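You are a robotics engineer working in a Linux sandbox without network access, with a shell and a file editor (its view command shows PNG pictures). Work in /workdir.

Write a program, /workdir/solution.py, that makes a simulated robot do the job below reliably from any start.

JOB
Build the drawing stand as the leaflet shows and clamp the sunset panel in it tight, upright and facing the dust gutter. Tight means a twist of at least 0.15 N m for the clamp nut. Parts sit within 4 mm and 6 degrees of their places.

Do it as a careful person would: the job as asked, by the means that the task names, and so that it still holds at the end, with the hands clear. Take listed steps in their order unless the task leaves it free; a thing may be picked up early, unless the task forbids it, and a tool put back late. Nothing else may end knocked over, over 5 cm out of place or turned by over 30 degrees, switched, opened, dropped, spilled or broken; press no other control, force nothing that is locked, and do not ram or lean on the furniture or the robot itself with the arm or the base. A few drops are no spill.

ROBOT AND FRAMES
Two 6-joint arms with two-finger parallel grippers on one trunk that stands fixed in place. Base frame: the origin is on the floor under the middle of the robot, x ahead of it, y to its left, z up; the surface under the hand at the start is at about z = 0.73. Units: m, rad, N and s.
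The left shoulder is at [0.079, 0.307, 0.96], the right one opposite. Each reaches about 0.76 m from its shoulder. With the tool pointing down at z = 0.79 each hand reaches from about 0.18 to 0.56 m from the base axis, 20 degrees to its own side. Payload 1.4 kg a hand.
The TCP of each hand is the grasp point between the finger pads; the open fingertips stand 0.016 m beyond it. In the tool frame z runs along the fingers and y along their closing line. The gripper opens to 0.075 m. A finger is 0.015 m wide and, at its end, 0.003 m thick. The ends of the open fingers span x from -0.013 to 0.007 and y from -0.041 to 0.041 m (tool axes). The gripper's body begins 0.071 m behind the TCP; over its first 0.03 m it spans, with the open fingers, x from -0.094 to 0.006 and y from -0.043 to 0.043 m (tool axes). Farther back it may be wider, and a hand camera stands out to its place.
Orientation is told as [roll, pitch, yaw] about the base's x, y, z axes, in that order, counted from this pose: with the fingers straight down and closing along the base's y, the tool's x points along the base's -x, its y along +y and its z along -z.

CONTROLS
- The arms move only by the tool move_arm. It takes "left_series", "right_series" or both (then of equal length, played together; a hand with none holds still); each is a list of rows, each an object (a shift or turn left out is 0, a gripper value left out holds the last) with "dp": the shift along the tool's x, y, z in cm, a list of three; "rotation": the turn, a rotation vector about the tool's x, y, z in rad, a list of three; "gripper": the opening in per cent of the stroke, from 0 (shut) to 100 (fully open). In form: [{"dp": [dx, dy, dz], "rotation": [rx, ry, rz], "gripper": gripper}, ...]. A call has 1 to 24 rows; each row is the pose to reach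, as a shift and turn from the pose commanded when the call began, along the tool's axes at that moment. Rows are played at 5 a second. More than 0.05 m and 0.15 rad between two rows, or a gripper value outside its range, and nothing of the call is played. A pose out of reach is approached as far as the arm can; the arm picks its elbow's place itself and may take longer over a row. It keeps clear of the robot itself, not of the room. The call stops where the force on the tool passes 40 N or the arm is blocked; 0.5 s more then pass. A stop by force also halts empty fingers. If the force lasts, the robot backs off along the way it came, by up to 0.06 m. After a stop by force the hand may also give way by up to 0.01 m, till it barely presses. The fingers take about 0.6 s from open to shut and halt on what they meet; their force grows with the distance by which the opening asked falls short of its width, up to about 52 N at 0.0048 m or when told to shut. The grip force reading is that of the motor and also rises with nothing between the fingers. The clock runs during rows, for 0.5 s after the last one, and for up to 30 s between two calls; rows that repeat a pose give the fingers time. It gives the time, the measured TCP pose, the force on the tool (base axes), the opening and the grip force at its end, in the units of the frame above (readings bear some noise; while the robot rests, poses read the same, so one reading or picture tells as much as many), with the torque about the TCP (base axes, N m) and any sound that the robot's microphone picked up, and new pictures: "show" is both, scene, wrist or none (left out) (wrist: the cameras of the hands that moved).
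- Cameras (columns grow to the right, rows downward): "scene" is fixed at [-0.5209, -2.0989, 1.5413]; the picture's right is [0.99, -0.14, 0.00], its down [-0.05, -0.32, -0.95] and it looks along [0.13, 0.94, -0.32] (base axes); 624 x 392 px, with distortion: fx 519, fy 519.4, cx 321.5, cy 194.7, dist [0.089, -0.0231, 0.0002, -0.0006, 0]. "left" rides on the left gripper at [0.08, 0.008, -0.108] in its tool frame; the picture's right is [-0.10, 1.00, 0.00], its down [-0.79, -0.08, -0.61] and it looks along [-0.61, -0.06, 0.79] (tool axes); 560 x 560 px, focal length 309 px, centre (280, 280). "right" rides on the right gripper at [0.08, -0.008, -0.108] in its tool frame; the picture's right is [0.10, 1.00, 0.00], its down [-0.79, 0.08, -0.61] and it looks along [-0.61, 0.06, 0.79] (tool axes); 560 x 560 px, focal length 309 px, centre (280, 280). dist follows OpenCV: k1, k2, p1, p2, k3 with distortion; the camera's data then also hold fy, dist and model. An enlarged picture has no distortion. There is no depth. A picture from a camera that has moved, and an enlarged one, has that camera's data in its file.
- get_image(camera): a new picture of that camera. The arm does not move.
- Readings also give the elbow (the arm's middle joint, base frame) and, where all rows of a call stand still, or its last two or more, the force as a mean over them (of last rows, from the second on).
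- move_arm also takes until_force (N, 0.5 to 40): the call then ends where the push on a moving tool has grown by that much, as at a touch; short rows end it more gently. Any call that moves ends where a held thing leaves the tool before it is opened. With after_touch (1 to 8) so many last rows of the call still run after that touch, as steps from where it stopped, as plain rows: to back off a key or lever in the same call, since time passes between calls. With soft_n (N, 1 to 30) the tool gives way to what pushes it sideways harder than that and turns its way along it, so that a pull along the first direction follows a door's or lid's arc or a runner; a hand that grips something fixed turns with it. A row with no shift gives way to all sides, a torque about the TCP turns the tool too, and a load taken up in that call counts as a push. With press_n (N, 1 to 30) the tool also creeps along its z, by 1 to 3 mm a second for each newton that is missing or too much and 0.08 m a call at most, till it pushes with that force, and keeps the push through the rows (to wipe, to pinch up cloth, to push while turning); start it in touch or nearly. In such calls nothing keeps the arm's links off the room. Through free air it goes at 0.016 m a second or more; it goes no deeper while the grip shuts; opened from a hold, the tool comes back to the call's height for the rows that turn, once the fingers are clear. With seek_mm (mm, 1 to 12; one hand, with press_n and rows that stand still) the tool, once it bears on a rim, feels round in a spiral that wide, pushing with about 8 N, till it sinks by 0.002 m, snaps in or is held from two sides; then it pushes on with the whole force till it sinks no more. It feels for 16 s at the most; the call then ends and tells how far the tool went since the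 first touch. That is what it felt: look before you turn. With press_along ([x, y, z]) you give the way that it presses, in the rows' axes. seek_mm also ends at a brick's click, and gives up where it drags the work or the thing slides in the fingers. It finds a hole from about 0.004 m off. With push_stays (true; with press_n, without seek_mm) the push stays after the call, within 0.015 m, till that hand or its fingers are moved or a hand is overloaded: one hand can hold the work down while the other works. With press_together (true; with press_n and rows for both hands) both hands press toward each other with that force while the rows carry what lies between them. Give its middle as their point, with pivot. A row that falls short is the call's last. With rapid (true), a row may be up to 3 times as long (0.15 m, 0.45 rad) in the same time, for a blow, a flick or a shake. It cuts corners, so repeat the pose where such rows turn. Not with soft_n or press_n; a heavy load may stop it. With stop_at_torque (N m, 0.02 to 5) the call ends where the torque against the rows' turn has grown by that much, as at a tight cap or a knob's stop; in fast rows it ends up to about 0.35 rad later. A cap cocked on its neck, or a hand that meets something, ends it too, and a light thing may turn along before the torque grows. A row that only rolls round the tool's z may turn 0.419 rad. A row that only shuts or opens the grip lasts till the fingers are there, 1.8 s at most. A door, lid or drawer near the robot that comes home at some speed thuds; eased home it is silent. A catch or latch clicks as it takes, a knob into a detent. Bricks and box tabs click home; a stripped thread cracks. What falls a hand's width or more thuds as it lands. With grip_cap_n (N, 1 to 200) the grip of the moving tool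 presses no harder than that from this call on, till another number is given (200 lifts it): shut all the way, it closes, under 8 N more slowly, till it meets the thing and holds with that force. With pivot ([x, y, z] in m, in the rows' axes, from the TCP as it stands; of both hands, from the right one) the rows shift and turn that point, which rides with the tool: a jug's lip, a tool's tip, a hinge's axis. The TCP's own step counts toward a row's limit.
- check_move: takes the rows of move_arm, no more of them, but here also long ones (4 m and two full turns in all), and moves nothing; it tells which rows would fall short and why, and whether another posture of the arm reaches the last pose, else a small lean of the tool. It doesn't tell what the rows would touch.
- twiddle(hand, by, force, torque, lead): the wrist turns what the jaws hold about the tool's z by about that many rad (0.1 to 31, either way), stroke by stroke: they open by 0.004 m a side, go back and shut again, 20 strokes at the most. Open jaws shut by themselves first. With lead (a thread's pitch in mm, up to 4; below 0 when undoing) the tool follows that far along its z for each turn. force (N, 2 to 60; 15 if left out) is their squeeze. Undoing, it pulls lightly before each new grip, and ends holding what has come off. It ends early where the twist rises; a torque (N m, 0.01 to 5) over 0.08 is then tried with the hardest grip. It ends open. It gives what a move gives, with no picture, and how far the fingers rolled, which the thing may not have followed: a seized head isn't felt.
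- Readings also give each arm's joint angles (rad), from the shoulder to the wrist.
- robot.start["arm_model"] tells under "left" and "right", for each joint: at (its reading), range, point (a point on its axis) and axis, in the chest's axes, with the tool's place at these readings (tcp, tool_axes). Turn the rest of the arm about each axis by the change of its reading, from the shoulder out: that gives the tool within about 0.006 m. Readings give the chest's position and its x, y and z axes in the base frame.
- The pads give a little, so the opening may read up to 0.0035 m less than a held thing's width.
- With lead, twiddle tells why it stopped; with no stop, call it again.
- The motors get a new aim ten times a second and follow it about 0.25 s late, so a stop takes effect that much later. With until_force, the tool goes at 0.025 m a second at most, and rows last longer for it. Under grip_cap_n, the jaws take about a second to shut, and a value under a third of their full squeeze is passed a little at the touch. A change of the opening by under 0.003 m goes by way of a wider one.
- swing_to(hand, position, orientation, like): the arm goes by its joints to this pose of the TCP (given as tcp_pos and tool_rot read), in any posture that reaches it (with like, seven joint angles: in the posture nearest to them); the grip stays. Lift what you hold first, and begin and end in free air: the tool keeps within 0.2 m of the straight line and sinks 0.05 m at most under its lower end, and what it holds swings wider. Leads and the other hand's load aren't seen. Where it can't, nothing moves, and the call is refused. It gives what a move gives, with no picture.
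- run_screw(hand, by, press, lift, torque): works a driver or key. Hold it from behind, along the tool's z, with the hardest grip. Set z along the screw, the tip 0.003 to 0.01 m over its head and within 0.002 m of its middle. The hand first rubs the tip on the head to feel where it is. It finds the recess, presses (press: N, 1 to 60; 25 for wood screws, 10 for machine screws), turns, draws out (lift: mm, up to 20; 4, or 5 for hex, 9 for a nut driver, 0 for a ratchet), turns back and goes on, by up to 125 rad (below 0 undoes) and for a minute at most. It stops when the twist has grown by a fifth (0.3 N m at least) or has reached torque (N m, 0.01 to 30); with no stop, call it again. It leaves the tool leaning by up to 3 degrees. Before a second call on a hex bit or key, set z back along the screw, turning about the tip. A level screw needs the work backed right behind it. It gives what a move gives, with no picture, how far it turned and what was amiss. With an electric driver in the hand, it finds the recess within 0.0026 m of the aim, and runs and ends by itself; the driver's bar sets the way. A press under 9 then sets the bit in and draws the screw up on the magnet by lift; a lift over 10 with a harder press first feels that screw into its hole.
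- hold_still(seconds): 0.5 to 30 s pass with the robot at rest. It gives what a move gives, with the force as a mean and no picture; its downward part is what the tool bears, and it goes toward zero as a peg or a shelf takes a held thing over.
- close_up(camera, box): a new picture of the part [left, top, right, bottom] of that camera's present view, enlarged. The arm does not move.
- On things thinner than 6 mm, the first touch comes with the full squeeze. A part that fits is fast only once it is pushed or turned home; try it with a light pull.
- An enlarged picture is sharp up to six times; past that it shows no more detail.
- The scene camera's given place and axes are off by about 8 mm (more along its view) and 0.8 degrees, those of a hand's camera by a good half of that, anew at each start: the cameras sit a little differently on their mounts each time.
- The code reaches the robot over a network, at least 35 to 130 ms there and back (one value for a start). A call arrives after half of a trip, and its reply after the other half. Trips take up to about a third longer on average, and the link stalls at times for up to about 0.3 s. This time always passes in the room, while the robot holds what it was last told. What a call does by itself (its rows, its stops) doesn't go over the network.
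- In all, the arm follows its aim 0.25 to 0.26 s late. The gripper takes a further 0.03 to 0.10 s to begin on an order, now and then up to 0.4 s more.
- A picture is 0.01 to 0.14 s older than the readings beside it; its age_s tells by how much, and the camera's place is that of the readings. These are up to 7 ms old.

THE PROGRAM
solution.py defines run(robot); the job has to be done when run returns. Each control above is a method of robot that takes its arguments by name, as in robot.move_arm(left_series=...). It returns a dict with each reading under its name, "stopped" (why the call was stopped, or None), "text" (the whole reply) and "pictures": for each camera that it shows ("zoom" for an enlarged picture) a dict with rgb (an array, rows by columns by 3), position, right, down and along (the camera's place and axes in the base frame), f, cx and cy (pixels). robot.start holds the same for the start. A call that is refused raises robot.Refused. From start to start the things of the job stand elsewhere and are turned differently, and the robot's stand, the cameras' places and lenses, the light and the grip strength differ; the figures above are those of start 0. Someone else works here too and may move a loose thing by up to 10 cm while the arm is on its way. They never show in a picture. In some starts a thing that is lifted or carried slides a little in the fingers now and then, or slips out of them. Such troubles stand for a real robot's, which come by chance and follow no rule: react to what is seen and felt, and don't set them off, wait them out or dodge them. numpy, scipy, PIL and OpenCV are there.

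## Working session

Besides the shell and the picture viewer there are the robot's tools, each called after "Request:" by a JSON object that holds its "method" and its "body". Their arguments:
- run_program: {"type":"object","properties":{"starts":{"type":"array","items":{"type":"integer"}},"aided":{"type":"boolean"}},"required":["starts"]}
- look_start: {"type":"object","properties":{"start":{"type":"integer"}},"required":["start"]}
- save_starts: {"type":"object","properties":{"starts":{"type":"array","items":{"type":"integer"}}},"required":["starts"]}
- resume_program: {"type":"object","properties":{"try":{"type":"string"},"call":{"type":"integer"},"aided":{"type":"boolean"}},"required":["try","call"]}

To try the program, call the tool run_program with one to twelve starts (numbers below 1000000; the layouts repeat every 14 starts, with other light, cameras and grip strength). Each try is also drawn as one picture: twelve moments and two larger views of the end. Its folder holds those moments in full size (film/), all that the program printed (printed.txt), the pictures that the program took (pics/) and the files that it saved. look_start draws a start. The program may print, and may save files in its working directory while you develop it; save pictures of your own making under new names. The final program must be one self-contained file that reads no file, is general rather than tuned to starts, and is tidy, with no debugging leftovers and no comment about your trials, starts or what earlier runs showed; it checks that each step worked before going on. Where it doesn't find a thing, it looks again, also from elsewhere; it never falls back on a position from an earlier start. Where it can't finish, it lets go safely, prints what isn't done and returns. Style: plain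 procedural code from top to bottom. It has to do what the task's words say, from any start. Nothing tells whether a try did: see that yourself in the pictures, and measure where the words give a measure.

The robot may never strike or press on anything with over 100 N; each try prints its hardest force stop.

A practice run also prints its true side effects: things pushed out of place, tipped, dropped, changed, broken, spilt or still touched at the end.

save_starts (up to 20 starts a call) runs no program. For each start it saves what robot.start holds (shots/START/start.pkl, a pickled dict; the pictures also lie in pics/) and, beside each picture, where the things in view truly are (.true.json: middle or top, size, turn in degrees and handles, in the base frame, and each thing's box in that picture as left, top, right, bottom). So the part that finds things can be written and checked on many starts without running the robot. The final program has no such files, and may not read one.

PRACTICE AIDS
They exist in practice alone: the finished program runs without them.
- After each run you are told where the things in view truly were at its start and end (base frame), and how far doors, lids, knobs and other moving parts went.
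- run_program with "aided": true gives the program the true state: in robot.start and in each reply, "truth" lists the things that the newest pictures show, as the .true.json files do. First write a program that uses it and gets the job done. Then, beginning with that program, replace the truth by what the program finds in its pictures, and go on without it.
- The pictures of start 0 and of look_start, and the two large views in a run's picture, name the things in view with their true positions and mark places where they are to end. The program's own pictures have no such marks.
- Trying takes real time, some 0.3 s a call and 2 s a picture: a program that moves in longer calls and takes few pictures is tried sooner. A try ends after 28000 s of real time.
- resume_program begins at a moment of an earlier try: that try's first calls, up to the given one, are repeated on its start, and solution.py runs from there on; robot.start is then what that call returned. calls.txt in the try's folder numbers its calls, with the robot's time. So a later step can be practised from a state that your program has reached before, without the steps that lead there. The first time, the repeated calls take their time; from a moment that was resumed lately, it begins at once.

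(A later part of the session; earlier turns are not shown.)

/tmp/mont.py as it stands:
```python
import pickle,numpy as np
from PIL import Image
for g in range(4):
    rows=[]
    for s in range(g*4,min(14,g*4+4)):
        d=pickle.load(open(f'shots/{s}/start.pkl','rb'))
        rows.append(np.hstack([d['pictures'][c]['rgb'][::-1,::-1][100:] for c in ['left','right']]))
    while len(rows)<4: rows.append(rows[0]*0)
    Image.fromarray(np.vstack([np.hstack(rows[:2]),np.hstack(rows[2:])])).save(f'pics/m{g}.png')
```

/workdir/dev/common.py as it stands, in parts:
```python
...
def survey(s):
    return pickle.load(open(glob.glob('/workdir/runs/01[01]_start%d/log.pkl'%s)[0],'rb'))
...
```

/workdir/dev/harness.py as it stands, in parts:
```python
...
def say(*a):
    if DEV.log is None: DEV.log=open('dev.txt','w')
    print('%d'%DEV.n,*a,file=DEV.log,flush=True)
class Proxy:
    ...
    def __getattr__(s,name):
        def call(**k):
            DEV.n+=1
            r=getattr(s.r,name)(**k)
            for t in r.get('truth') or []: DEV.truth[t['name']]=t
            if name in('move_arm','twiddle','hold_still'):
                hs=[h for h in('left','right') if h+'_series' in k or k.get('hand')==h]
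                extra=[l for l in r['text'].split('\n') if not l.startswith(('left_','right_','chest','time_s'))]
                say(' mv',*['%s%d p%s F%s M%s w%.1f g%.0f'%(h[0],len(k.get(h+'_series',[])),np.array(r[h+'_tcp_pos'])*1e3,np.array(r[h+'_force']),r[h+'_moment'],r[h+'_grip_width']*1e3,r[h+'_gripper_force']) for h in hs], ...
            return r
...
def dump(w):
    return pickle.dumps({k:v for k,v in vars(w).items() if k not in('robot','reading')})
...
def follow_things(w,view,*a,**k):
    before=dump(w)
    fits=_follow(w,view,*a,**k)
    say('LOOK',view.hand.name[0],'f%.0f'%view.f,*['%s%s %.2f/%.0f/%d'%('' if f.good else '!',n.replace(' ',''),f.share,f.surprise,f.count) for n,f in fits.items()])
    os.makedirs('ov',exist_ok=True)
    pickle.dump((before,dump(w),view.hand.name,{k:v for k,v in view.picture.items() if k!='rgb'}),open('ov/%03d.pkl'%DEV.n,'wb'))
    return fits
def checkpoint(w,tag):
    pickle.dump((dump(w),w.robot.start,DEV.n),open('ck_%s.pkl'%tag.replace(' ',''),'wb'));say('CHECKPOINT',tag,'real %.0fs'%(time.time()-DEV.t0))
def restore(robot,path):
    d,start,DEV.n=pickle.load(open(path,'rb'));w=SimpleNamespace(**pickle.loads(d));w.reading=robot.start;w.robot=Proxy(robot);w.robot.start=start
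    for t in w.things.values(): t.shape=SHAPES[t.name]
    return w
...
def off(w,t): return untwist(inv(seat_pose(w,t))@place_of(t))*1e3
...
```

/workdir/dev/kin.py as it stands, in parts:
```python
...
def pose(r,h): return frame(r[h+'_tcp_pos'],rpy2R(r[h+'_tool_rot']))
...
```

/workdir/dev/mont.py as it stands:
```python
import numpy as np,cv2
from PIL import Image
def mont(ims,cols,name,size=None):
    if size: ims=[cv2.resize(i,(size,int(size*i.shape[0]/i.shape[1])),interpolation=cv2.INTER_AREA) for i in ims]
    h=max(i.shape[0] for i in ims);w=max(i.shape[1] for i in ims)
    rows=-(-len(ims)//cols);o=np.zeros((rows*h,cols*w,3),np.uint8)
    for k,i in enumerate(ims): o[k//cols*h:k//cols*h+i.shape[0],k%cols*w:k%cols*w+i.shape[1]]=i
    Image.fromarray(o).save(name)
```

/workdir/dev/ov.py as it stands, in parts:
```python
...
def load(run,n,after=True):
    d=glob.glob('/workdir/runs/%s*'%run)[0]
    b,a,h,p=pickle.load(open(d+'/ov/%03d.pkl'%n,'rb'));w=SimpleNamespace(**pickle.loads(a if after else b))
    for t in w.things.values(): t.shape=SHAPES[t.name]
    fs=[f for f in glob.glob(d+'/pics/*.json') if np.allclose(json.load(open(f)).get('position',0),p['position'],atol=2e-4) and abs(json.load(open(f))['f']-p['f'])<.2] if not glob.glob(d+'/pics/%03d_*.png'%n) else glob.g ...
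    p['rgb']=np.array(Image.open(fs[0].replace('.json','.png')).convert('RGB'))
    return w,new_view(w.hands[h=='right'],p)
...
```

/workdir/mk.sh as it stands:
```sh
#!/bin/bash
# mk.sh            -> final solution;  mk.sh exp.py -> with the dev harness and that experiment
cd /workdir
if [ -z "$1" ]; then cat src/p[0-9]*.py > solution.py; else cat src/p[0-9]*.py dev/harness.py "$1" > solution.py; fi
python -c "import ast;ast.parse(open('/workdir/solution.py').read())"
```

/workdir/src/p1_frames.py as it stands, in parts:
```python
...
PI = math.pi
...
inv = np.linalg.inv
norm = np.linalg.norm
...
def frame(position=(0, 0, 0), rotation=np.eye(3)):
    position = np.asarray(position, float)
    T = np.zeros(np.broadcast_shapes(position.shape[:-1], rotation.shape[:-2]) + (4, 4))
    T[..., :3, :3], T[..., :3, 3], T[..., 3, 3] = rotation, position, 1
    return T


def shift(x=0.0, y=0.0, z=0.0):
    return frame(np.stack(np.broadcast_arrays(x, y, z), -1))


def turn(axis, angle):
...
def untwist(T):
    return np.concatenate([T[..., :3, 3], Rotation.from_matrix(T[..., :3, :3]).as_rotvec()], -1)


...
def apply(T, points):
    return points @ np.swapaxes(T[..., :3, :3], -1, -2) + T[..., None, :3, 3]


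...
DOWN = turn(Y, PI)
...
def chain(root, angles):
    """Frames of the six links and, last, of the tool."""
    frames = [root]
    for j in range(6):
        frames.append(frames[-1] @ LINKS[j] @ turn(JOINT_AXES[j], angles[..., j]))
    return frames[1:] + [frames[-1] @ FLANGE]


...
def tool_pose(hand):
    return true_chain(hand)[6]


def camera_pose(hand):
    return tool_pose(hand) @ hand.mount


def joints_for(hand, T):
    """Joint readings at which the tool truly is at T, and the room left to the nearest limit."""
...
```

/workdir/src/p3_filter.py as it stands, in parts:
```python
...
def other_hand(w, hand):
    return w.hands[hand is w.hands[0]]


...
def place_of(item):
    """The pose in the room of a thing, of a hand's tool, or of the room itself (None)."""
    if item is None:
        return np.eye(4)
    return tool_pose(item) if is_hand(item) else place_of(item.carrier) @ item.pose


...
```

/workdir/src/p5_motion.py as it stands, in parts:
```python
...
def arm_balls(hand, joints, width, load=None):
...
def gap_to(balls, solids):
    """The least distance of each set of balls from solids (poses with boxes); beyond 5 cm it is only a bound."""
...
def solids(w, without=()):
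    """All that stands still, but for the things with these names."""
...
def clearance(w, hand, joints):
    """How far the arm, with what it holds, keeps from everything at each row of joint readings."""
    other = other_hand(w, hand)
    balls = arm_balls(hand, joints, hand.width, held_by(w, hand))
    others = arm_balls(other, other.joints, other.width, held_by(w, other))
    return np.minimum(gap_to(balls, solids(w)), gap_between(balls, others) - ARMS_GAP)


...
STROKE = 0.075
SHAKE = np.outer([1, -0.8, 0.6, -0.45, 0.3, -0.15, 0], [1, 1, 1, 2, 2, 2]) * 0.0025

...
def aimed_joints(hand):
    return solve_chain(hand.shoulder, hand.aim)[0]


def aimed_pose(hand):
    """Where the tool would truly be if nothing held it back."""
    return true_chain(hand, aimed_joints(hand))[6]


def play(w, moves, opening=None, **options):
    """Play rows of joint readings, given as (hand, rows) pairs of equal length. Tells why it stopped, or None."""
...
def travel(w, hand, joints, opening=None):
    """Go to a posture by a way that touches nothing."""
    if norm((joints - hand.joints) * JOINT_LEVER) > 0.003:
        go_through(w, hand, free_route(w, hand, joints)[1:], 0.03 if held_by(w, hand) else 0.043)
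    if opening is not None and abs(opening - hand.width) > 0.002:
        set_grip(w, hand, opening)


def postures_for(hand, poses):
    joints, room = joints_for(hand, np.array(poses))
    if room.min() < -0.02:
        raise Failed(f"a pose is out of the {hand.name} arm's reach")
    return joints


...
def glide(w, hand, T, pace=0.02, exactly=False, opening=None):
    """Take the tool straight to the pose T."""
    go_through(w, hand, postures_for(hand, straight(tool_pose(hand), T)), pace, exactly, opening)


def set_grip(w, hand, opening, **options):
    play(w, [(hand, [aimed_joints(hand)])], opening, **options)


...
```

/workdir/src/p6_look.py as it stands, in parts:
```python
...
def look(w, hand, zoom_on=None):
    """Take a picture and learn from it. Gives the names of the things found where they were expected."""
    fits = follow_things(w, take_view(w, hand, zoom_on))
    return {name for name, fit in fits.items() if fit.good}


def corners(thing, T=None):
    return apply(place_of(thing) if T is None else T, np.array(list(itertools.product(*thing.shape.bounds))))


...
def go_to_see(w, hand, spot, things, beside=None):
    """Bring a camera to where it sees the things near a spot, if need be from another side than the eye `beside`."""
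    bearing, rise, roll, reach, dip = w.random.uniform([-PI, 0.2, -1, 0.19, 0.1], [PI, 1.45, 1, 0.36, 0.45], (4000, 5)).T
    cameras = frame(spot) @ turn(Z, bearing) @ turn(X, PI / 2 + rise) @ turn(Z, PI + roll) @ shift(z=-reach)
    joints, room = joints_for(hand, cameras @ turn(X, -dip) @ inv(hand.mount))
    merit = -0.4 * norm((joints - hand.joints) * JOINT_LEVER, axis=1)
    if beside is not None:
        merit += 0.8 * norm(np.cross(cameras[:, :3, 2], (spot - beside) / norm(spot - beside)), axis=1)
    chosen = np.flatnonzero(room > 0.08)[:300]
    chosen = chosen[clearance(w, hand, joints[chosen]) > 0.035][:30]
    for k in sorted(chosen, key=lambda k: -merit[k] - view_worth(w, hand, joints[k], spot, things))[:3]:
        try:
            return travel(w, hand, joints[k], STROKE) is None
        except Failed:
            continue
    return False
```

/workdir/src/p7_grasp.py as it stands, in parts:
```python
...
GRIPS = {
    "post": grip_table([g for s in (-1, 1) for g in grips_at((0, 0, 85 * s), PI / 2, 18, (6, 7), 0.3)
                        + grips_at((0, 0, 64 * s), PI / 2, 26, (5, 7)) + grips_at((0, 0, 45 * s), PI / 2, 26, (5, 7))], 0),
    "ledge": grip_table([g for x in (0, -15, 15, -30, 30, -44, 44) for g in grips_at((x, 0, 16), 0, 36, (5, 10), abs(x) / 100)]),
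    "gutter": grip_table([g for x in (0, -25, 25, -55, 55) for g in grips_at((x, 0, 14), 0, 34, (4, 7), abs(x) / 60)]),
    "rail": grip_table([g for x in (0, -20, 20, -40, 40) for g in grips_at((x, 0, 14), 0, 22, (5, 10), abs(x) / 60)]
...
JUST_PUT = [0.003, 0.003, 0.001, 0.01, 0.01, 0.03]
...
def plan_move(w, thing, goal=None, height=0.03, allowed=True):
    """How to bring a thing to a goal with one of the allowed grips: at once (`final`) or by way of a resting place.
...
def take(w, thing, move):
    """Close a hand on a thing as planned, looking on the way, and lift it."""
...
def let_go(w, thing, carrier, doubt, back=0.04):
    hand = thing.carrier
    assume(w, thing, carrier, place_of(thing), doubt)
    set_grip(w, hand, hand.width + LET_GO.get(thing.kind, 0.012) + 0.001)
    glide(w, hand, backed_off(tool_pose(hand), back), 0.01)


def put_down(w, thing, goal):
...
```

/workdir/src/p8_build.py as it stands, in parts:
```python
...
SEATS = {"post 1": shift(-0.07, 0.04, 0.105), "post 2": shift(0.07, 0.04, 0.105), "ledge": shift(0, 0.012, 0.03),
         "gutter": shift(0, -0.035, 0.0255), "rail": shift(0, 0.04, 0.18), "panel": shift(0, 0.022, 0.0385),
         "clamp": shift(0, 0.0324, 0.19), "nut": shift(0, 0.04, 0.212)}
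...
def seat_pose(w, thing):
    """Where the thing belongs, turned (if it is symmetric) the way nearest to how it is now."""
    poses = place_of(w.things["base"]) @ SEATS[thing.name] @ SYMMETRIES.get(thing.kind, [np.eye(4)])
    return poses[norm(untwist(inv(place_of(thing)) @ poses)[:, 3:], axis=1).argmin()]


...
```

View /workdir/runs/012_start0/film.png

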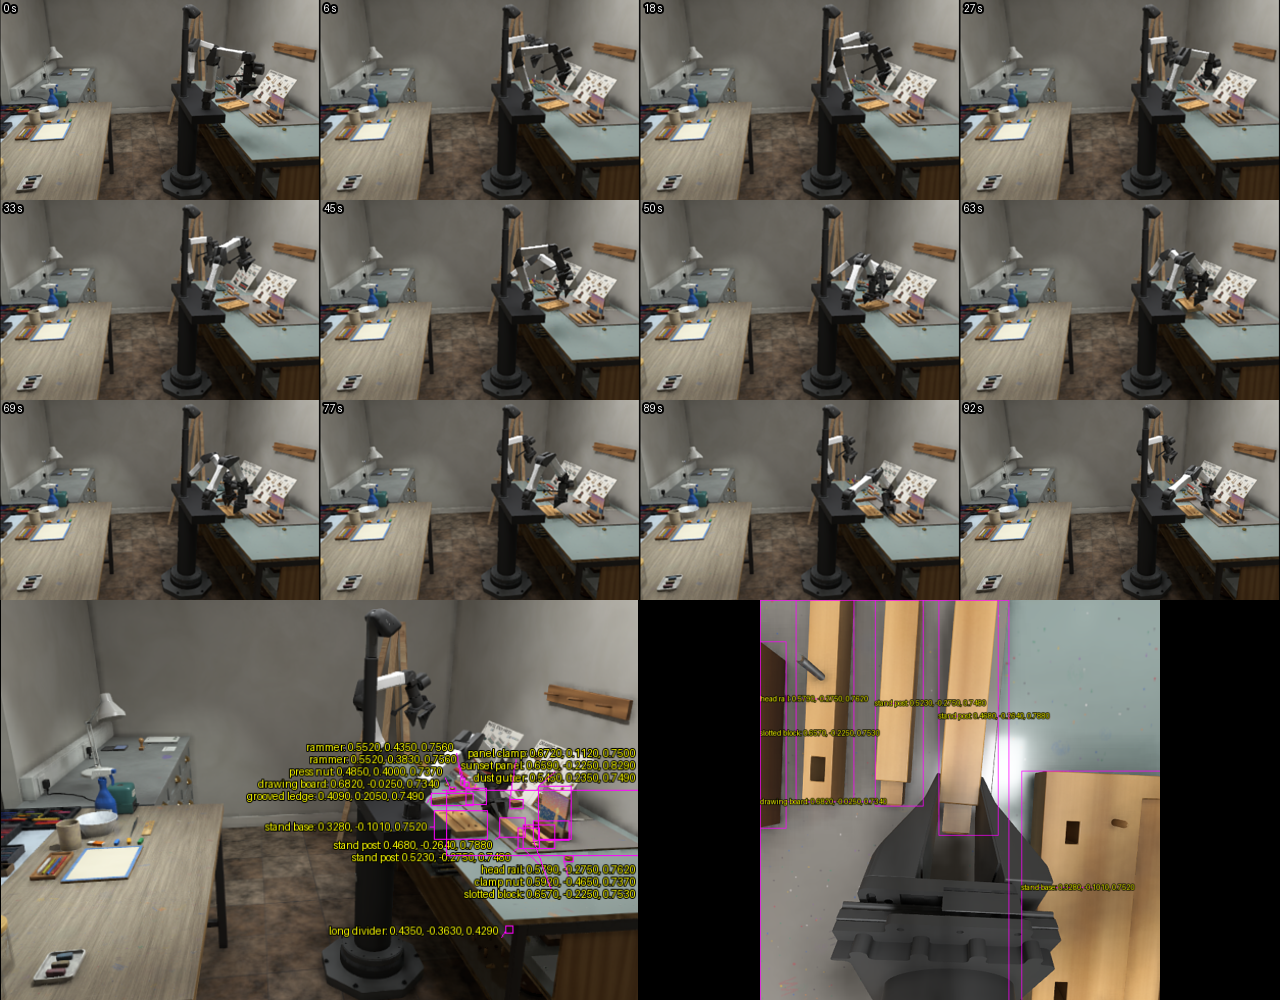

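```bash
cd /workdir && df -h . | tail -1 && du -sh runs && python - <<'E'
s=open('dev/harness.py').read()
s=s.replace("('left_','right_','chest','time_s')","('left_','right_','chest','time_s','left joints','right joints')")
open('dev/harness.py','w').write(s)
s=open('dev/ov.py').read()
s=s.replace(" if not glob.glob(d+'/pics/%03d_*.png'%n) else glob.glob(d+'/pics/%03d_*.png'%n)","").replace("fs[0].replace","[f for f in sorted(fs) if np.array(Image.open(f.replace('.json','.png')).convert('RGB'))[::40,::40].sum()==p.get('sum')][0].replace")
open('dev/ov.py','w').write(s)
s=open('dev/harness.py').read()
s=s.replace("{k:v for k,v in view.picture.items() if k!='rgb'}","{**{k:v for k,v in view.picture.items() if k!='rgb'},'sum':view.picture['rgb'][::40,::40].sum()}")
open('dev/harness.py','w').write(s)
s=open('src/p8_build.py').read()
s+='''# How far above its seat each part first meets the stand, and where on the base that happens.
ENTRY = {"post": 0.02, "ledge": 0.014, "gutter": 0.0045, "rail": 0.02, "panel": 0.0155, "clamp": 0.025, "nut": 0.015}


def joint_spot(w, thing):
    """The middle of the thing's underside when it is about to enter its seat."""
    seated = corners(thing, seat_pose(w, thing))
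    return np.r_[seated.mean(0)[:2], seated[:, 2].min() + ENTRY[thing.kind]]


def seat_miss(w, thing):
    """How far the corners of the thing's underside are from their seats, in the base's axes."""
    seated = corners(thing, seat_pose(w, thing))
    return ((corners(thing) - seated) @ place_of(w.things["base"])[:3, :3])[np.argsort(seated[:, 2])[:4]]


def above_seat(w, thing, height):
    """The tool pose that holds the thing this high above its seat."""
    return shift(z=height) @ seat_pose(w, thing) @ inv(thing.pose)


def look_twice(w, hand, thing):
    spot = joint_spot(w, thing)
    return look(w, hand) | look(w, other_hand(w, hand), np.r_[corners(thing), spot + 0.05 * np.eye(3), spot - 0.05 * np.eye(3)])


'''
open('src/p8_build.py','w').write(s)
E
cat > dev/e1.py <<'E'
def insert(w,t,front=0):
    hand=t.carrier;base=w.things['base'];e=ENTRY[t.kind]
    travel(w,hand,postures_for(hand,shift(x=-front)@above_seat(w,t,e+.02)))
    if front: look(w,hand);glide(w,hand,above_seat(w,t,e+.012),.008)
    say('see',go_to_see(w,other_hand(w,hand),joint_spot(w,t),[t,base],camera_pose(hand)[:3,3]))
    look_twice(w,hand,t);say('miss',seat_miss(w,t).ravel()*1e3,'off',off(w,t))
    for k in range(2):
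        glide(w,hand,above_seat(w,t,e+.003),.006,True)
        look_twice(w,hand,t);say('miss',seat_miss(w,t).ravel()*1e3,'off',off(w,t))
        if abs(seat_miss(w,t)[:,:2]).max()<.0006: break
    glide(w,hand,above_seat(w,t,max(e-.006,0)),.002)
    look_twice(w,hand,t);say('miss',seat_miss(w,t).ravel()*1e3,'off',off(w,t))
    glide(w,hand,above_seat(w,t,-.001),.003)
    look_twice(w,hand,t);say('miss',seat_miss(w,t).ravel()*1e3,'off',off(w,t))
    let_go(w,t,base,JUST_PUT)
    look_twice(w,hand,t);say('RESULT',t.name,off(w,t))
def experiment(robot):
    w=restore(robot,'../012_start0/ck_took.pkl')
    insert(w,w.things['post 1']);checkpoint(w,'post 1')
    for n in ['post 2','ledge','gutter','rail']:
        t=w.things[n];m=plan_move(w,t,place_of(w.things['base'])@SEATS[n]);take(w,t,m)
        if not m.final:
            put_down(w,t,m.goal);m=plan_move(w,t,place_of(w.things['base'])@SEATS[n]);take(w,t,m)
        say('in hand',untwist(t.pose@GRIPS[t.kind].tools[m.grip])*1e3,untwist(GRIPS[t.kind].tools[m.grip]@DOWN)*1e3,m.cost);checkpoint(w,'took'+n)
        insert(w,t,.045*(n=='ledge'));checkpoint(w,n)
E
./mk.sh dev/e1.py
```

```text
/dev/vda        252G  2.3G   79G   3% /
862M	runs
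```

Request:
{"method": "resume_program", "body": {"try": "012_start0", "call": 55, "aided": true}}

```text
start 0: the program ran to its end; ended at 112 s after 14 calls; force stops 0; side effects: te post0 is still touched; te post0 does not stay where it was left; picture: runs/013_start0/film.png
truly, at the start (base frame, m): stand base middle [0.411, 0.019, 0.759], turned -160.0 degrees; stand post middle [0.467, -0.275, 0.748], turned -180.0 degrees; stand post middle [0.523, -0.275, 0.748], turned -180.0 degrees; head rail middle [0.579, -0.275, 0.762], turned -90.0 degrees; grooved ledge middle [0.409, 0.205, 0.749], turned -175.0 degrees; dust gutter middle [0.545, 0.235, 0.749], turned -90.0 degrees; sunset panel middle [0.659, -0.225, 0.829], turned -90.0 degrees; panel clamp middle [0.672, 0.112, 0.75], turned 14.0 degrees; clamp nut middle [0.592, -0.465, 0.737], turned 171.0 degrees; press nut middle [0.485, 0.4, 0.737], turned -90.0 degrees; press nut middle [0.485, 0.47, 0.737], turned -90.0 degrees; rammer middle [0.552, 0.435, 0.756], turned -90.0 degrees; rammer middle [0.552, 0.383, 0.756], turned -90.0 degrees; rammer middle [0.552, 0.487, 0.756], turned -90.0 degrees; rammer holder middle [0.575, 0.435, 0.74], turned -90.0 degrees; rammer middle [0.598, 0.409, 0.756], turned -90.0 degrees
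truly, at the end (base frame, m): stand base middle [0.328, -0.101, 0.752], turned -88.0 degrees; stand post middle [0.371, -0.031, 0.854], turned 91.0 degrees; stand post middle [0.523, -0.275, 0.748], turned -180.0 degrees; head rail middle [0.579, -0.275, 0.762], turned -90.0 degrees; grooved ledge middle [0.409, 0.205, 0.749], turned -175.0 degrees; dust gutter middle [0.545, 0.235, 0.749], turned -90.0 degrees; sunset panel middle [0.659, -0.225, 0.829], turned -90.0 degrees; panel clamp middle [0.672, 0.112, 0.75], turned 14.0 degrees; clamp nut middle [0.592, -0.465, 0.737], turned 171.0 degrees; drawing board middle [0.682, -0.025, 0.734], turned -90.0 degrees; slotted block middle [0.657, -0.225, 0.753], turned -90.0 degrees; press nut middle [0.485, 0.4, 0.737], turned -90.0 degrees; press nut middle [0.485, 0.47, 0.737], turned -90.0 degrees; rammer middle [0.552, 0.383, 0.756], turned -90.0 degrees; rammer middle [0.552, 0.435, 0.756], turned -90.0 degrees; rammer middle [0.552, 0.487, 0.756], turned -90.0 degrees
~~~~^^^^^^^^^^^^^^^^^^^^^^
  File "solution.py", line 1325, in insert
    glide(w,hand,above_seat(w,t,-.001),.003)
    ~~~~~^^^^^^^^^^^^^^^^^^^^^^^^^^^^^^^^^^^
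  File "solution.py", line 808, in glide
    go_through(w, hand, postures_for(hand, straight(tool_pose(hand), T)), pace, exactly, opening)
    ~~~~~~~~~~^^^^^^^^^^^^^^^^^^^^^^^^^^^^^^^^^^^^^^^^^^^^^^^^^^^^^^^^^^^^^^^^^^^^^^^^^^^^^^^^^^^
  File "solution.py", line 783, in go_through
    raise Failed(f"the {hand.name} arm did not get there ({stopped or 'it fell short'})")
<run_path>.Failed: the right arm did not get there (it fell short)
```

```bash
cd /workdir && cat runs/013_start0/dev.txt | cut -c1-400 | head -30; cd dev; python ov.py 013_start0 62 63 65 66 
```

```text
56  mv r24 p[360.8 -33.8 989.3] F[1.7 1.5 0. ] M[-0.02, 0.02, 0.03] w25.3 g52   
57  mv r3 p[354.  -30.4 949.3] F[ 0.2 -0.4  2. ] M[-0.06, 0.04, -0.03] w25.3 g52   
57 see False
58 LOOK r f309 board 0.91/3/33 panel 0.76/6/153 rail 0.81/17/121 post2 0.82/5/78 ledge 0.93/10/67 post1 0.91/3/64 block 0.84/0/62 gutter 0.61/5/106 clamp 0.83/0/110
59 LOOK l f309 board 0.93/0/68 ledge 0.98/0/123 gutter 0.85/1/136 clamp 0.88/0/110
59 miss [-0.8 -6.6 44.4 -0.8 -6.2 44.4 -0.5 -6.6 44.7 -0.5 -6.2 44.7] off [ 0.7  5.1 44.5 13.2  0.3 15.8]
60  mv r11 p[357.5 -28.4 925.1] F[-0.8 -0.6 -1.7] M[0.02, 0.0, 0.01] w25.3 g52   
61 LOOK r f309 post1 0.89/2/64 board 0.66/2/47 panel 0.80/2/152 rail 0.90/6/105 post2 0.82/2/77 ledge 0.82/4/62 block 0.85/1/61 gutter 0.67/4/95 clamp 0.85/0/110
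62 LOOK l f309 board 0.93/0/68 ledge 0.98/0/123 gutter 0.83/0/136 clamp 0.89/0/110
62 miss [-2.8 -0.7 20.3 -2.8 -0.6 20.2 -2.7 -0.7 20.3 -2.7 -0.6 20.2] off [ 2.5  0.5 20.2  1.8 -3.2  5.9]
63  mv r8 p[357.  -31.2 926.6] F[ 1.1  1.3 -1.4] M[0.01, -0.03, 0.02] w25.3 g52   
64 LOOK r f309 post1 0.89/1/64 board 0.69/0/45 panel 0.84/1/152 rail 0.95/3/107 post2 0.85/2/81 ledge 0.84/5/58 block 0.84/0/61 gutter 0.76/2/91 clamp 0.84/0/110
65 LOOK l f309 board 0.93/0/68 ledge 0.98/0/123 gutter 0.84/0/136 clamp 0.88/0/110
65 miss [ 1.4 -1.2 21.7  1.4 -1.2 21.8  1.3 -1.2 21.7  1.3 -1.2 21.9] off [-0.8  1.  21.8  2.3  6.  -0.4]
66  mv r5 p[359.7 -30.8 923.3] F[-1.5 -0.4  6.4] M[-0.13, 0.3, 0.01] w25.2 g52   
67 LOOK r f309 post1 0.79/1/63 board 0.69/4/39 panel 0.84/4/152 rail 0.90/1/106 post2 0.81/1/79 ledge 0.85/0/52 block 0.84/0/61 gutter 0.73/1/86 clamp 0.85/0/110
68 LOOK l f309 board 0.93/0/68 ledge 0.98/0/123 gutter 0.88/0/136 clamp 0.88/0/110
68 miss [ 0.8  5.  19.8  0.8  4.9 19.9  0.8  5.  19.5  0.8  4.9 19.6] off [ -0.4  -3.3  19.7 -16.7   3.9  -3.9]
69  mv r8 p[369.8 -29.3 919.5] F[-0.1 -2.5 13.6] M[-0.29, 0.29, 0.01] w25.2 g52   
69 Traceback (most recent call last):
  File "solution.py", line 1311, in run
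    try: experiment(robot)
         ~~~~~~~~~~^^^^^^^
  File "solution.py", line 1331, in experiment
    insert(w,w.things['post 1']);checkpoint(w,'post 1')
    ~~~~~~^^^^^^^^^^^^^^^^^^^^^^
  File "solution.py", line 1325, in insert
    glide(w,hand,above_seat(w,t,-.001),.003)
    ~~~~~^^^^^^^^^^^^^^^^^^^^^^^^^^^^^^^^^^^
  File "solution.py", line 808, in glideTraceback (most recent call last):
  File "/workdir/dev/ov.py", line 20, in <module>
    w,v=load(sys.argv[1],int(n));im=cv2.resize(v.picture['rgb'],None,fx=2,fy=2,interpolation=cv2.INTER_CUBIC) if raw else overlay(w,v)
        ~~~~^^^^^^^^^^^^^^^^^^^^
  File "/workdir/dev/ov.py", line 7, in load
    b,a,h,p=pickle.load(open(d+'/ov/%03d.pkl'%n,'rb'));w=SimpleNamespace(**pickle.loads(a if after else b))
                        ~~~~^^^^^^^^^^^^^^^^^^^^^^^^^
FileNotFoundError: [Errno 2] No such file or directory: '/workdir/runs/013_start0/ov/063.pkl'
```

```bash
cd /workdir && cat > dev/e2.py <<'E'
def experiment(robot):
    w=restore(robot,'../012_start0/ck_took.pkl');t=w.things['post 1'];hand=t.carrier
    T0=above_seat(w,t,.05);travel(w,hand,postures_for(hand,T0));a0=aimed_joints(hand);log=[]
    def go(rows,tag):
        play(w,[(hand,rows)]);log.append((tag,np.array(rows)-a0,hand.joints-a0))
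    for j in range(6):
        for d in (4,8,12,16,12,8,4,0,-4,-8,0):
            go([a0+np.eye(6)[j]*d*1e-3*(.5 if j<3 else 1.5)],'j%d'%j)
    pats={'A':np.zeros((1,6)),'B':SHAKE,'C':np.outer(np.linspace(1,0,12)*(-1)**np.arange(12),[3,5,6,16,16,12])*1e-3,
      'D':np.repeat(np.outer(np.linspace(1,0,9)*(-1)**np.arange(9),[3,5,6,16,16,12])*1e-3,2,0),
      'E':np.outer(np.linspace(1,0,16)*(-1)**np.arange(16),[5,8,-10,25,-25,20])*1e-3}
    for n,p in pats.items():
        for k in range(10):
            a=a0+w.random.normal(size=6)*.012
            go([a]+list(a+p),n)
    pickle.dump((a0,log),open('log.pkl','wb'))
E
./mk.sh dev/e2.py
```

```text
(no output)
```

Request:
{"method": "resume_program", "body": {"try": "012_start0", "call": 55}}

```text
start 0: the program ran to its end; ended at 305 s after 118 calls; force stops 0; side effects: te post0 is still touched; picture: runs/014_start0/film.png
truly, at the start (base frame, m): stand base middle [0.411, 0.019, 0.759], turned -160.0 degrees; stand post middle [0.467, -0.275, 0.748], turned -180.0 degrees; stand post middle [0.523, -0.275, 0.748], turned -180.0 degrees; head rail middle [0.579, -0.275, 0.762], turned -90.0 degrees; grooved ledge middle [0.409, 0.205, 0.749], turned -175.0 degrees; dust gutter middle [0.545, 0.235, 0.749], turned -90.0 degrees; sunset panel middle [0.659, -0.225, 0.829], turned -90.0 degrees; panel clamp middle [0.672, 0.112, 0.75], turned 14.0 degrees; clamp nut middle [0.592, -0.465, 0.737], turned 171.0 degrees; press nut middle [0.485, 0.4, 0.737], turned -90.0 degrees; press nut middle [0.485, 0.47, 0.737], turned -90.0 degrees; rammer middle [0.552, 0.435, 0.756], turned -90.0 degrees; rammer middle [0.552, 0.383, 0.756], turned -90.0 degrees; rammer middle [0.552, 0.487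, 0.756], turned -90.0 degrees; rammer holder middle [0.575, 0.435, 0.74], turned -90.0 degrees; rammer middle [0.598, 0.409, 0.756], turned -90.0 degrees
truly, at the end (base frame, m): stand base middle [0.328, -0.101, 0.752], turned -88.0 degrees; stand post middle [0.356, -0.038, 0.867], turned 93.0 degrees; stand post middle [0.523, -0.275, 0.748], turned -180.0 degrees; head rail middle [0.579, -0.275, 0.762], turned -90.0 degrees; grooved ledge middle [0.409, 0.205, 0.749], turned -175.0 degrees; dust gutter middle [0.545, 0.235, 0.749], turned -90.0 degrees; sunset panel middle [0.659, -0.225, 0.829], turned -90.0 degrees; panel clamp middle [0.672, 0.112, 0.75], turned 14.0 degrees; clamp nut middle [0.592, -0.465, 0.737], turned 171.0 degrees; drawing board middle [0.682, -0.025, 0.734], turned -90.0 degrees; press nut middle [0.485, 0.4, 0.737], turned -90.0 degrees; slotted block middle [0.657, -0.225, 0.753], turned -90.0 degrees; press nut middle [0.485, 0.47, 0.737], turned -90.0 degrees; rammer middle [0.552, 0.383, 0.756], turned -90.0 degrees; rammer middle [0.552, 0.435, 0.756], turned -90.0 degrees; rammer middle [0.552, 0.487, 0.756], turned -90.0 degrees
```

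```bash
cd /workdir/dev && python - <<'E'
from common import *
np.set_printoptions(precision=1)
a0,log=pickle.load(open('/workdir/runs/014_start0/log.pkl','rb'));print(a0)
for j in range(6):
    L=[l for l in log if l[0]=='j%d'%j];print(j,np.array([l[1][-1][j] for l in L])*1e3,np.array([l[2][j] for l in L])*1e3)
print(np.array([l[2] for l in log if l[0]=='j3'])*1e3)
tip=np.array([[0,0,0],[.135,0,.095]])
for n in 'ABCDE':
    L=[l for l in log if l[0]==n];E=np.array([l[2]-l[1][-1] for l in L])*1e3
    P=np.array([apply(chain(np.eye(4),a0+l[2])[6],tip)-apply(chain(np.eye(4),a0+l[1][-1])[6],tip) for l in L])*1e3
    print(n,E.mean(0),E.std(0),P.mean(0).ravel(),P.std(0).ravel())
E
```

```text
[ 0.9  0.1  0.5  0.3 -0.7  0.6]
0 [ 2.  4.  6.  8.  6.  4.  2.  0. -2. -4.  0.] [1.7 5.2 5.2 8.8 9.3 8.3 4.7 2.7 4.3 3.2 4.4]
1 [ 2.  4.  6.  8.  6.  4.  2.  0. -2. -4.  0.] [ 1.5  1.1  4.1  4.1  4.3  4.6  3.4  3.8 -0.1 -3.  -1.8]
2 [ 2.  4.  6.  8.  6.  4.  2.  0. -2. -4.  0.] [-10.7 -10.3  -3.3   1.9  -1.9  -8.5 -12.9  -9.1  -9.9 -10.4 -10. ]
3 [  6.  12.  18.  24.  18.  12.   6.   0.  -6. -12.   0.] [18.5 29.9 29.9 42.4 35.2 34.2 33.9 29.  24.1  9.9 13.2]
4 [  6.  12.  18.  24.  18.  12.   6.   0.  -6. -12.   0.] [ 2.8  4.8 16.9 16.3 17.2 11.2 12.1  1.3  1.8 -2.7  3.1]
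5 [  6.  12.  18.  24.  18.  12.   6.   0.  -6. -12.   0.] [ 6.  11.6 17.7 17.4 19.4 21.6 15.8 15.3  2.3  2.3  2.4]
[[  2.5  -1.2  -9.6  18.5  -0.3   3. ]
 [  1.5   1.5 -13.   29.9  -0.2   4. ]
 [  5.5   0.9 -11.7  29.9  -1.    4.5]
 [  5.5   0.4 -12.7  42.4  -1.3   4.3]
 [  2.    0.6  -9.7  35.2  -0.4   2.2]
 [  3.    1.9 -12.3  34.2  -1.2   2.1]
 [  4.    1.4 -12.5  33.9  -0.2   2.1]
 [  2.6   2.  -15.1  29.   -0.7   4.9]
 [  2.9   1.5 -15.2  24.1   0.1   3.1]
 [  1.3   0.8 -10.6   9.9   1.2   3. ]
 [  0.5  -0.4  -7.9  13.2   2.8   3.7]]
A [  2.9   0.4 -12.7  21.    0.2   4.2] [2.3 1.9 2.5 6.4 6.5 3.6] [-1.1  0.6  2.  -2.  -0.   2. ] [0.9 0.5 0.8 1.6 1.  0.8]
B [  3.4   0.4 -12.   20.5  -1.1   4.4] [1.2 1.3 3.1 4.  2.3 2.4] [-1.3  0.5  1.8 -2.1 -0.2  1.8] [0.6 0.5 0.6 0.8 0.6 0.6]
C [  2.5   0.4 -10.5  20.3  -0.2   3.7] [1.  1.9 4.1 3.6 0.7 1.9] [-1.3  0.   1.3 -2.3 -0.9  1.3] [0.5 0.5 0.7 0.6 0.6 0.7]
D [  2.7   0.  -12.   21.5  -1.1   4.3] [1.3 1.4 3.2 3.1 1.5 1.1] [-1.2  0.1  1.9 -2.  -0.7  1.9] [0.5 0.4 0.8 0.7 0.7 0.8]
E [  3.4  -0.  -10.5  19.7  -2.    4.8] [1.3 1.6 2.4 2.8 1.4 1.9] [-1.3  0.2  1.6 -2.  -0.6  1.6] [0.4 0.3 0.3 0.5 0.4 0.3]
```

```bash
cd /workdir && python - <<'E'
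s=open('src/p6_look.py').read()
s=s.replace("turn(Z, PI + roll)","turn(Z, roll)")
open('src/p6_look.py','w').write(s)
s=open('src/p5_motion.py').read()
s=s.replace("SHAKE = np.outer([1, -0.8, 0.6, -0.45, 0.3, -0.15, 0], [1, 1, 1, 2, 2, 2]) * 0.0025","SHAKE = np.outer([1, -0.85, 0.7, -0.55, 0.4, -0.2, 0], [3, 5, -6, 14, -14, 12]) * 1e-3")
s=s.replace('''def set_grip(''','''def settle(w, hand, T, points, tolerance):
    """Correct the tool by its readings until these points (tool frame) are where they would be with it at T."""
    for _ in range(10):
        miss = (apply(tool_pose(hand), points) - apply(T, points)) * [1, 1, 0.6]
        if norm(miss, axis=1).max() < tolerance:
            break
        glide(w, hand, T, 0.008, True)
        tolerance *= 1.08


def ease(w, hand, poses, tremor=0.5, **options):
    """Aim the tool at these poses, a row each, whether or not something holds it back. A tremor keeps the joints free."""
    rows = postures_for(hand, poses)
    rows[:-1] += tremor * SHAKE[0] * (-1) ** np.arange(len(rows) - 1)[:, None]
    return play(w, [(hand, rows)], **options)


def set_grip(''')
open('src/p5_motion.py','w').write(s)
s=open('src/p8_build.py').read()
s+='''def underside(w, thing):
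    """The corners of the held thing's underside, in the tool's frame."""
    return corners(thing, thing.pose)[np.argsort(corners(thing, seat_pose(w, thing))[:, 2])[:4]]


'''
open('src/p8_build.py','w').write(s)
s=open('dev/e1.py').read()
s=s.replace("glide(w,hand,above_seat(w,t,e+.003),.006,True)","settle(w,hand,above_seat(w,t,e+.002),underside(w,t),.0005)")
s=s.replace("glide(w,hand,above_seat(w,t,max(e-.006,0)),.002)","ease(w,hand,shift(z=-np.linspace(.001,.008,8))@aimed_pose(hand))")
s=s.replace("glide(w,hand,above_seat(w,t,-.001),.003)","ease(w,hand,shift(z=-np.linspace(.001,max(e-.003,.001),8))@aimed_pose(hand))")
open('dev/e1.py','w').write(s)
E
./mk.sh dev/e1.py
```

```text
(no output)
```

Request:
{"method": "resume_program", "body": {"try": "012_start0", "call": 55, "aided": true}}

```text
start 0: the program ran to its end; ended at 158 s after 37 calls; force stops 0; side effects: none; picture: runs/015_start0/film.png
truly, at the start (base frame, m): stand base middle [0.411, 0.019, 0.759], turned -160.0 degrees; stand post middle [0.467, -0.275, 0.748], turned -180.0 degrees; stand post middle [0.523, -0.275, 0.748], turned -180.0 degrees; head rail middle [0.579, -0.275, 0.762], turned -90.0 degrees; grooved ledge middle [0.409, 0.205, 0.749], turned -175.0 degrees; dust gutter middle [0.545, 0.235, 0.749], turned -90.0 degrees; sunset panel middle [0.659, -0.225, 0.829], turned -90.0 degrees; panel clamp middle [0.672, 0.112, 0.75], turned 14.0 degrees; clamp nut middle [0.592, -0.465, 0.737], turned 171.0 degrees; press nut middle [0.485, 0.4, 0.737], turned -90.0 degrees; press nut middle [0.485, 0.47, 0.737], turned -90.0 degrees; rammer middle [0.552, 0.435, 0.756], turned -90.0 degrees; rammer middle [0.552, 0.383, 0.756], turned -90.0 degrees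; rammer middle [0.552, 0.487, 0.756], turned -90.0 degrees; rammer holder middle [0.575, 0.435, 0.74], turned -90.0 degrees; rammer middle [0.598, 0.409, 0.756], turned -90.0 degrees
truly, at the end (base frame, m): stand base middle [0.328, -0.101, 0.752], turned -88.0 degrees; stand post middle [0.467, -0.026, 0.756], turned 92.0 degrees; stand post middle [0.52, -0.194, 0.748], turned 180.0 degrees; head rail middle [0.579, -0.275, 0.762], turned -90.0 degrees; grooved ledge middle [0.409, 0.205, 0.749], turned -175.0 degrees; dust gutter middle [0.545, 0.235, 0.749], turned -90.0 degrees; sunset panel middle [0.659, -0.225, 0.829], turned -90.0 degrees; panel clamp middle [0.672, 0.112, 0.75], turned 14.0 degrees; clamp nut middle [0.592, -0.465, 0.737], turned 171.0 degrees; slotted block middle [0.657, -0.225, 0.753], turned -90.0 degrees; drawing board middle [0.682, -0.025, 0.734], turned -90.0 degrees; pastel travel box middle [0.58, -0.363, 0.446], turned -90.0 degrees; long divider middle [0.435, -0.363, 0.429], turned -90.0 degrees; press nut middle [0.485, 0.4, 0.737], turned -90.0 degrees; press nut middle [0.485, 0.47, 0.737], turned -90.0 degrees; drawing board middle [0.665, -0.363, 0.419], turned -90.0 degrees
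Traceback (most recent call last):
  File "solution.py", line 1333, in run
    try: experiment(robot)
         ~~~~~~~~~~^^^^^^^
  File "solution.py", line 1355, in experiment
    t=w.things[n];m=plan_move(w,t,place_of(w.things['base'])@SEATS[n]);take(w,t,m)
                                                                       ~~~~^^^^^^^
  File "solution.py", line 1099, in take
    raise Failed(f"the {thing.name} is not where it was")
<run_path>.Failed: the post 2 is not where it was
```

```bash
cd /workdir && cat runs/015_start0/dev.txt | cut -c1-200 | head -150
```

```text
56  mv r24 p[360.6 -33.4 989.7] F[2.8 1.6 0.6] M[-0.02, 0.04, 0.04] w25.3 g52   
57  mv r3 p[354.1 -29.9 949.4] F[ 0.4 -0.6  1. ] M[-0.07, 0.07, 0.04] w25.3 g52   
57 see False
58 LOOK r f309 board 0.87/2/31 panel 0.76/6/153 rail 0.88/16/121 post2 0.82/6/77 ledge 0.94/9/67 post1 0.89/3/64 block 0.84/0/62 gutter 0.62/5/106 clamp 0.80/0/110
59 LOOK l f309 board 0.93/0/68 ledge 0.98/0/123 gutter 0.84/1/136 clamp 0.87/1/110
59 miss [-0.8 -6.2 44.4 -0.8 -5.7 44.5 -0.5 -6.2 44.7 -0.5 -5.7 44.7] off [ 0.8  4.6 44.6 13.6  1.5 17. ]
60  mv r11 p[357.6 -30.  924.5] F[-0.5 -1.2 -0.4] M[-0.01, -0.04, 0.01] w25.3 g52   
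61  mv r8 p[357.  -29.6 924.7] F[ 0.6 -0.3 -0.7] M[0.0, 0.0, -0.01] w25.3 g52   
62  mv r8 p[357.7 -29.9 927. ] F[-2.1 -1.5 -2.2] M[0.02, -0.01, -0.02] w25.2 g52   
63  mv r8 p[357.1 -31.2 925.1] F[-0.6 -0.5 -2.1] M[0.0, 0.02, 0.02] w25.2 g52   
64  mv r8 p[357.5 -29.7 926.6] F[-0.4 -1.1 -1.7] M[-0.02, -0.03, -0.01] w25.2 g52   
65  mv r8 p[356.4 -30.9 925.7] F[0.6 0.8 0. ] M[-0.04, 0.01, -0.04] w25.2 g52   
66  mv r8 p[355.3 -30.2 925. ] F[ 0.3  0.1 -0.7] M[0.01, 0.01, -0.03] w25.2 g52   
67  mv r8 p[357.2 -30.1 927.3] F[-0.3 -0.7 -1.8] M[-0.02, -0.02, 0.02] w25.2 g52   
68 LOOK r f309 post1 0.89/2/64 board 0.65/6/49 panel 0.81/5/152 rail 0.94/7/106 post2 0.86/3/79 ledge 0.84/3/64 block 0.85/1/61 gutter 0.71/3/96 clamp 0.86/1/110
69 LOOK l f309 board 0.93/0/68 ledge 0.98/0/123 gutter 0.89/0/136 clamp 0.88/0/110
69 miss [-1.7 -2.7 22.7 -1.7 -2.5 22.7 -1.5 -2.7 22.9 -1.5 -2.5 22.8] off [ 1.5  1.9 22.8  7.8 -1.1  6.7]
70  mv r8 p[357.2 -31.9 925.2] F[-0.1  0.  -0.8] M[-0.06, 0.04, 0.01] w25.2 g52   
71  mv r8 p[358.2 -30.4 925.8] F[-0.7 -1.  -0.9] M[-0.04, 0.0, -0.02] w25.2 g52   
72  mv r8 p[356.7 -31.2 925.8] F[ 0.3 -0.5 -1. ] M[-0.04, 0.03, 0.0] w25.2 g52   
73  mv r8 p[358.4 -31.3 925.9] F[2.  2.2 0. ] M[-0.01, 0.05, 0.0] w25.2 g52   
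74  mv r8 p[357.7 -30.1 927.2] F[-0.1  0.  -1.2] M[0.03, 0.03, 0.03] w25.2 g52   
75  mv r8 p[358.1 -31.5 925.4] F[-1.3 -0.4 -0.2] M[-0.05, 0.02, 0.01] w25.2 g52   
76  mv r8 p[357.4 -31.  925.9] F[ 1.4  3.3 -0.3] M[0.01, 0.01, 0.01] w25.2 g52   
77 LOOK r f309 post1 0.91/1/64 board 0.74/1/46 panel 0.84/1/152 rail 0.93/3/107 post2 0.87/2/79 ledge 0.87/4/61 block 0.84/1/61 gutter 0.70/2/93 clamp 0.87/0/110
78 LOOK l f309 board 0.93/0/68 ledge 0.98/0/123 gutter 0.90/0/136 clamp 0.87/0/110
78 miss [-0.1 -2.  21.  -0.1 -1.9 21.  -0.  -2.  21.1 -0.  -1.9 21.1] off [ 0.   1.6 21.1  4.1 -0.2  2.8]
79  mv r8 p[359.  -30.4 923.3] F[-1.7 -1.2  5.6] M[-0.14, 0.25, 0.02] w25.2 g52   
80 LOOK r f309 post1 0.90/1/63 board 0.69/3/42 panel 0.80/5/152 rail 0.90/2/105 post2 0.86/2/79 ledge 0.88/1/56 block 0.80/1/61 gutter 0.65/1/89 clamp 0.84/0/110
81 LOOK l f309 board 0.93/0/68 ledge 0.97/0/123 gutter 0.90/0/136 clamp 0.87/0/110
81 miss [-0.8  2.6 19.9 -0.8  2.6 19.9 -0.8  2.6 19.8 -0.8  2.6 19.8] off [ 0.9 -1.7 19.8 -9.4  0.3 -0.6]
82  mv r8 p[369.8 -28.4 920. ] F[-1.4 -1.3 11.9] M[-0.24, 0.24, 0.04] w25.2 g53   
83 LOOK r f309 !post1 0.37/0/63 panel 0.75/21/121 rail 0.93/1/103 post2 0.87/1/68 block 0.87/0/61 !gutter 0.36/4/77 clamp 0.85/11/110
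84 LOOK l f415 board 0.97/1/68 ledge 0.99/1/124 gutter 0.82/1/136 clamp 0.94/0/110
84 miss [-1.8 26.7 20.3 -1.8 25.9 20.1 -2.4 26.8 18.9 -2.4 25.9 18.6] off [  1.3 -18.5  19.1 -82.  -10.  -33.4]
85  mv r1 p[359.8 -29.4 904.2] F[0.9 0.  0.4] M[0.02, -0.06, -0.02] w38.2 g0   heard: thud
86  mv r6 p[343.4 -28.5 939.1] F[-0.4 -0.5 -1.8] M[0.02, 0.02, 0.01] w38.2 g0   
87 LOOK r f309 board 0.93/5/45 panel 0.87/7/153 rail 0.91/2/109 post2 0.88/1/85 ledge 0.90/8/67 block 0.87/0/61 gutter 0.76/1/96 clamp 0.89/0/110 !post1 0.39/6/103
88 LOOK l f416 board 0.96/0/68 ledge 0.98/1/124 gutter 0.85/0/136 clamp 0.92/0/110
88 RESULT post 1 [  1.3 -18.5  19.1 -82.  -10.  -33.4]
88 CHECKPOINT post 1 real 92s
89  mv r24 p[ 462.5 -261.4  829.8] F[-4.8  0.9  0.2] M[-0.03, -0.03, 0.01] w38.2 g0   
90  mv r5 p[ 522.8 -356.8  806.6] F[-5.2  1.5  0.9] M[-0.05, -0.01, 0.02] w38.2 g0   
91  mv r1 p[ 523.1 -357.   807. ] F[-0.8 -1.2 -0.7] M[-0.01, 0.01, 0.01] w75.0 g0   
92 LOOK r f309 board 1.00/2/36 rail 0.73/8/116 block 0.67/11/52 !post2 0.40/6/65
92 Traceback (most recent call last):
  File "solution.py", line 1333, in run
    try: experiment(robot)
         ~~~~~~~~~~^^^^^^^
  File "solution.py", line 1355, in experiment
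    t=w.things[n];m=plan_move(w,t,place_of(w.things['base'])@SEATS[n]);take(w,t,m)
                                                                       ~~~~^^^^^^^
  File "solution.py", line 1099, in take
    raise Failed(f"the {thing.name} is not where it was")
<run_path>.Failed: the post 2 is not where it was
```

```bash
cd /workdir/dev && python - <<'E'
from ov import *
w,v=load('015_start0',59);w.robot=SimpleNamespace(start=survey(0)[0])
hand=w.hands[0];t=w.things['post 1'];spot=joint_spot(w,t);print(spot)
bearing, rise, roll, reach, dip = w.random.uniform([-PI, 0.2, -1, 0.19, 0.1], [PI, 1.45, 1, 0.36, 0.45], (4000, 5)).T
cameras = frame(spot) @ turn(Z, bearing) @ turn(X, PI / 2 + rise) @ turn(Z,  roll) @ shift(z=-reach)
joints, room = joints_for(hand, cameras @ turn(X, -dip) @ inv(hand.mount))
ch=np.flatnonzero(room>.08);print(len(ch));print(np.sort(clearance(w,hand,joints[ch]))[::-10]*1e3)
b=arm_balls(hand,joints[ch[0]],.075);print([int(gap_to(x[None],solids(w))*1e3) for x in b])
E
```

```text
[ 0.36 -0.03  0.76]
1349
[ 27.48  27.47  27.47  27.46  27.46  27.46  27.45  27.45  27.45  27.45  27.44  27.43  24.76  21.41  18.28  16.21  14.26  11.28   9.94   6.01   3.48   2.02   0.5   -1.01
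  -2.29  -4.37  -5.87  -6.88  -7.76  -8.71  -9.74 -11.4  -12.55 -13.61 -15.07 -16.12 -17.01 -18.01 -19.02 -19.82 -20.53 -21.71 -22.7  -23.57 -23.99 -24.45 -24.93 -25.46
 -25.81 -26.67 -27.24 -28.31 -28.79 -29.03 -29.36 -29.85 -30.36 -31.01 -31.38 -31.61 -32.01 -32.42 -33.32 -34.07 -34.38 -34.88 -35.34 -35.81 -36.21 -36.71 -37.22 -37.55
 -38.07 -38.62 -39.03 -39.57 -40.01 -40.63 -41.04 -41.7  -42.33 -43.08 -43.46 -43.76 -44.35 -44.68 -45.54 -46.06 -46.59 -47.29 -47.83 -48.43 -48.93 -49.78 -50.85 -51.64
 -52.26 -52.63 -53.39 -53.86 -54.22 -54.9  -55.71 -56.11 -57.   -57.77 -58.3  -58.83 -59.68 -60.58 -61.53 -62.82 -63.51 -64.08 -64.56 -65.14 -66.01 -66.62 -67.78 -68.5
 -69.39 -69.98 -70.43 -71.15 -71.88 -72.48 -73.16 -73.92 -74.9  -75.4  -76.03 -76.87 -78.62 -79.35 -82.85]
[27, 96, 165, 233, 287, 277, 240, 198, 156, 118, 122, 77, 126, 57, 65, 77, 90, 60, 80, 103, 117, 44, 65, 90, 114, 28, 51, 77, 103, 15, 40, 67, 93, 50, 32, 21, 6, 20, 108, 109, 110, 108, 109, 110, 109, 111, 112, 111, 112, 114, 112, 114, 117, 111, 114, 117, 111, 114, 115, 107, 113, 111, 111, 117, 106, 70, 69, 68, 68, 67, 66, 66, 64, 63, 62, 60, 58, 58, 56, 53, 50, 47, 44, 43, 38, 34, 50, 33, 25, 61, 36, 19]
```

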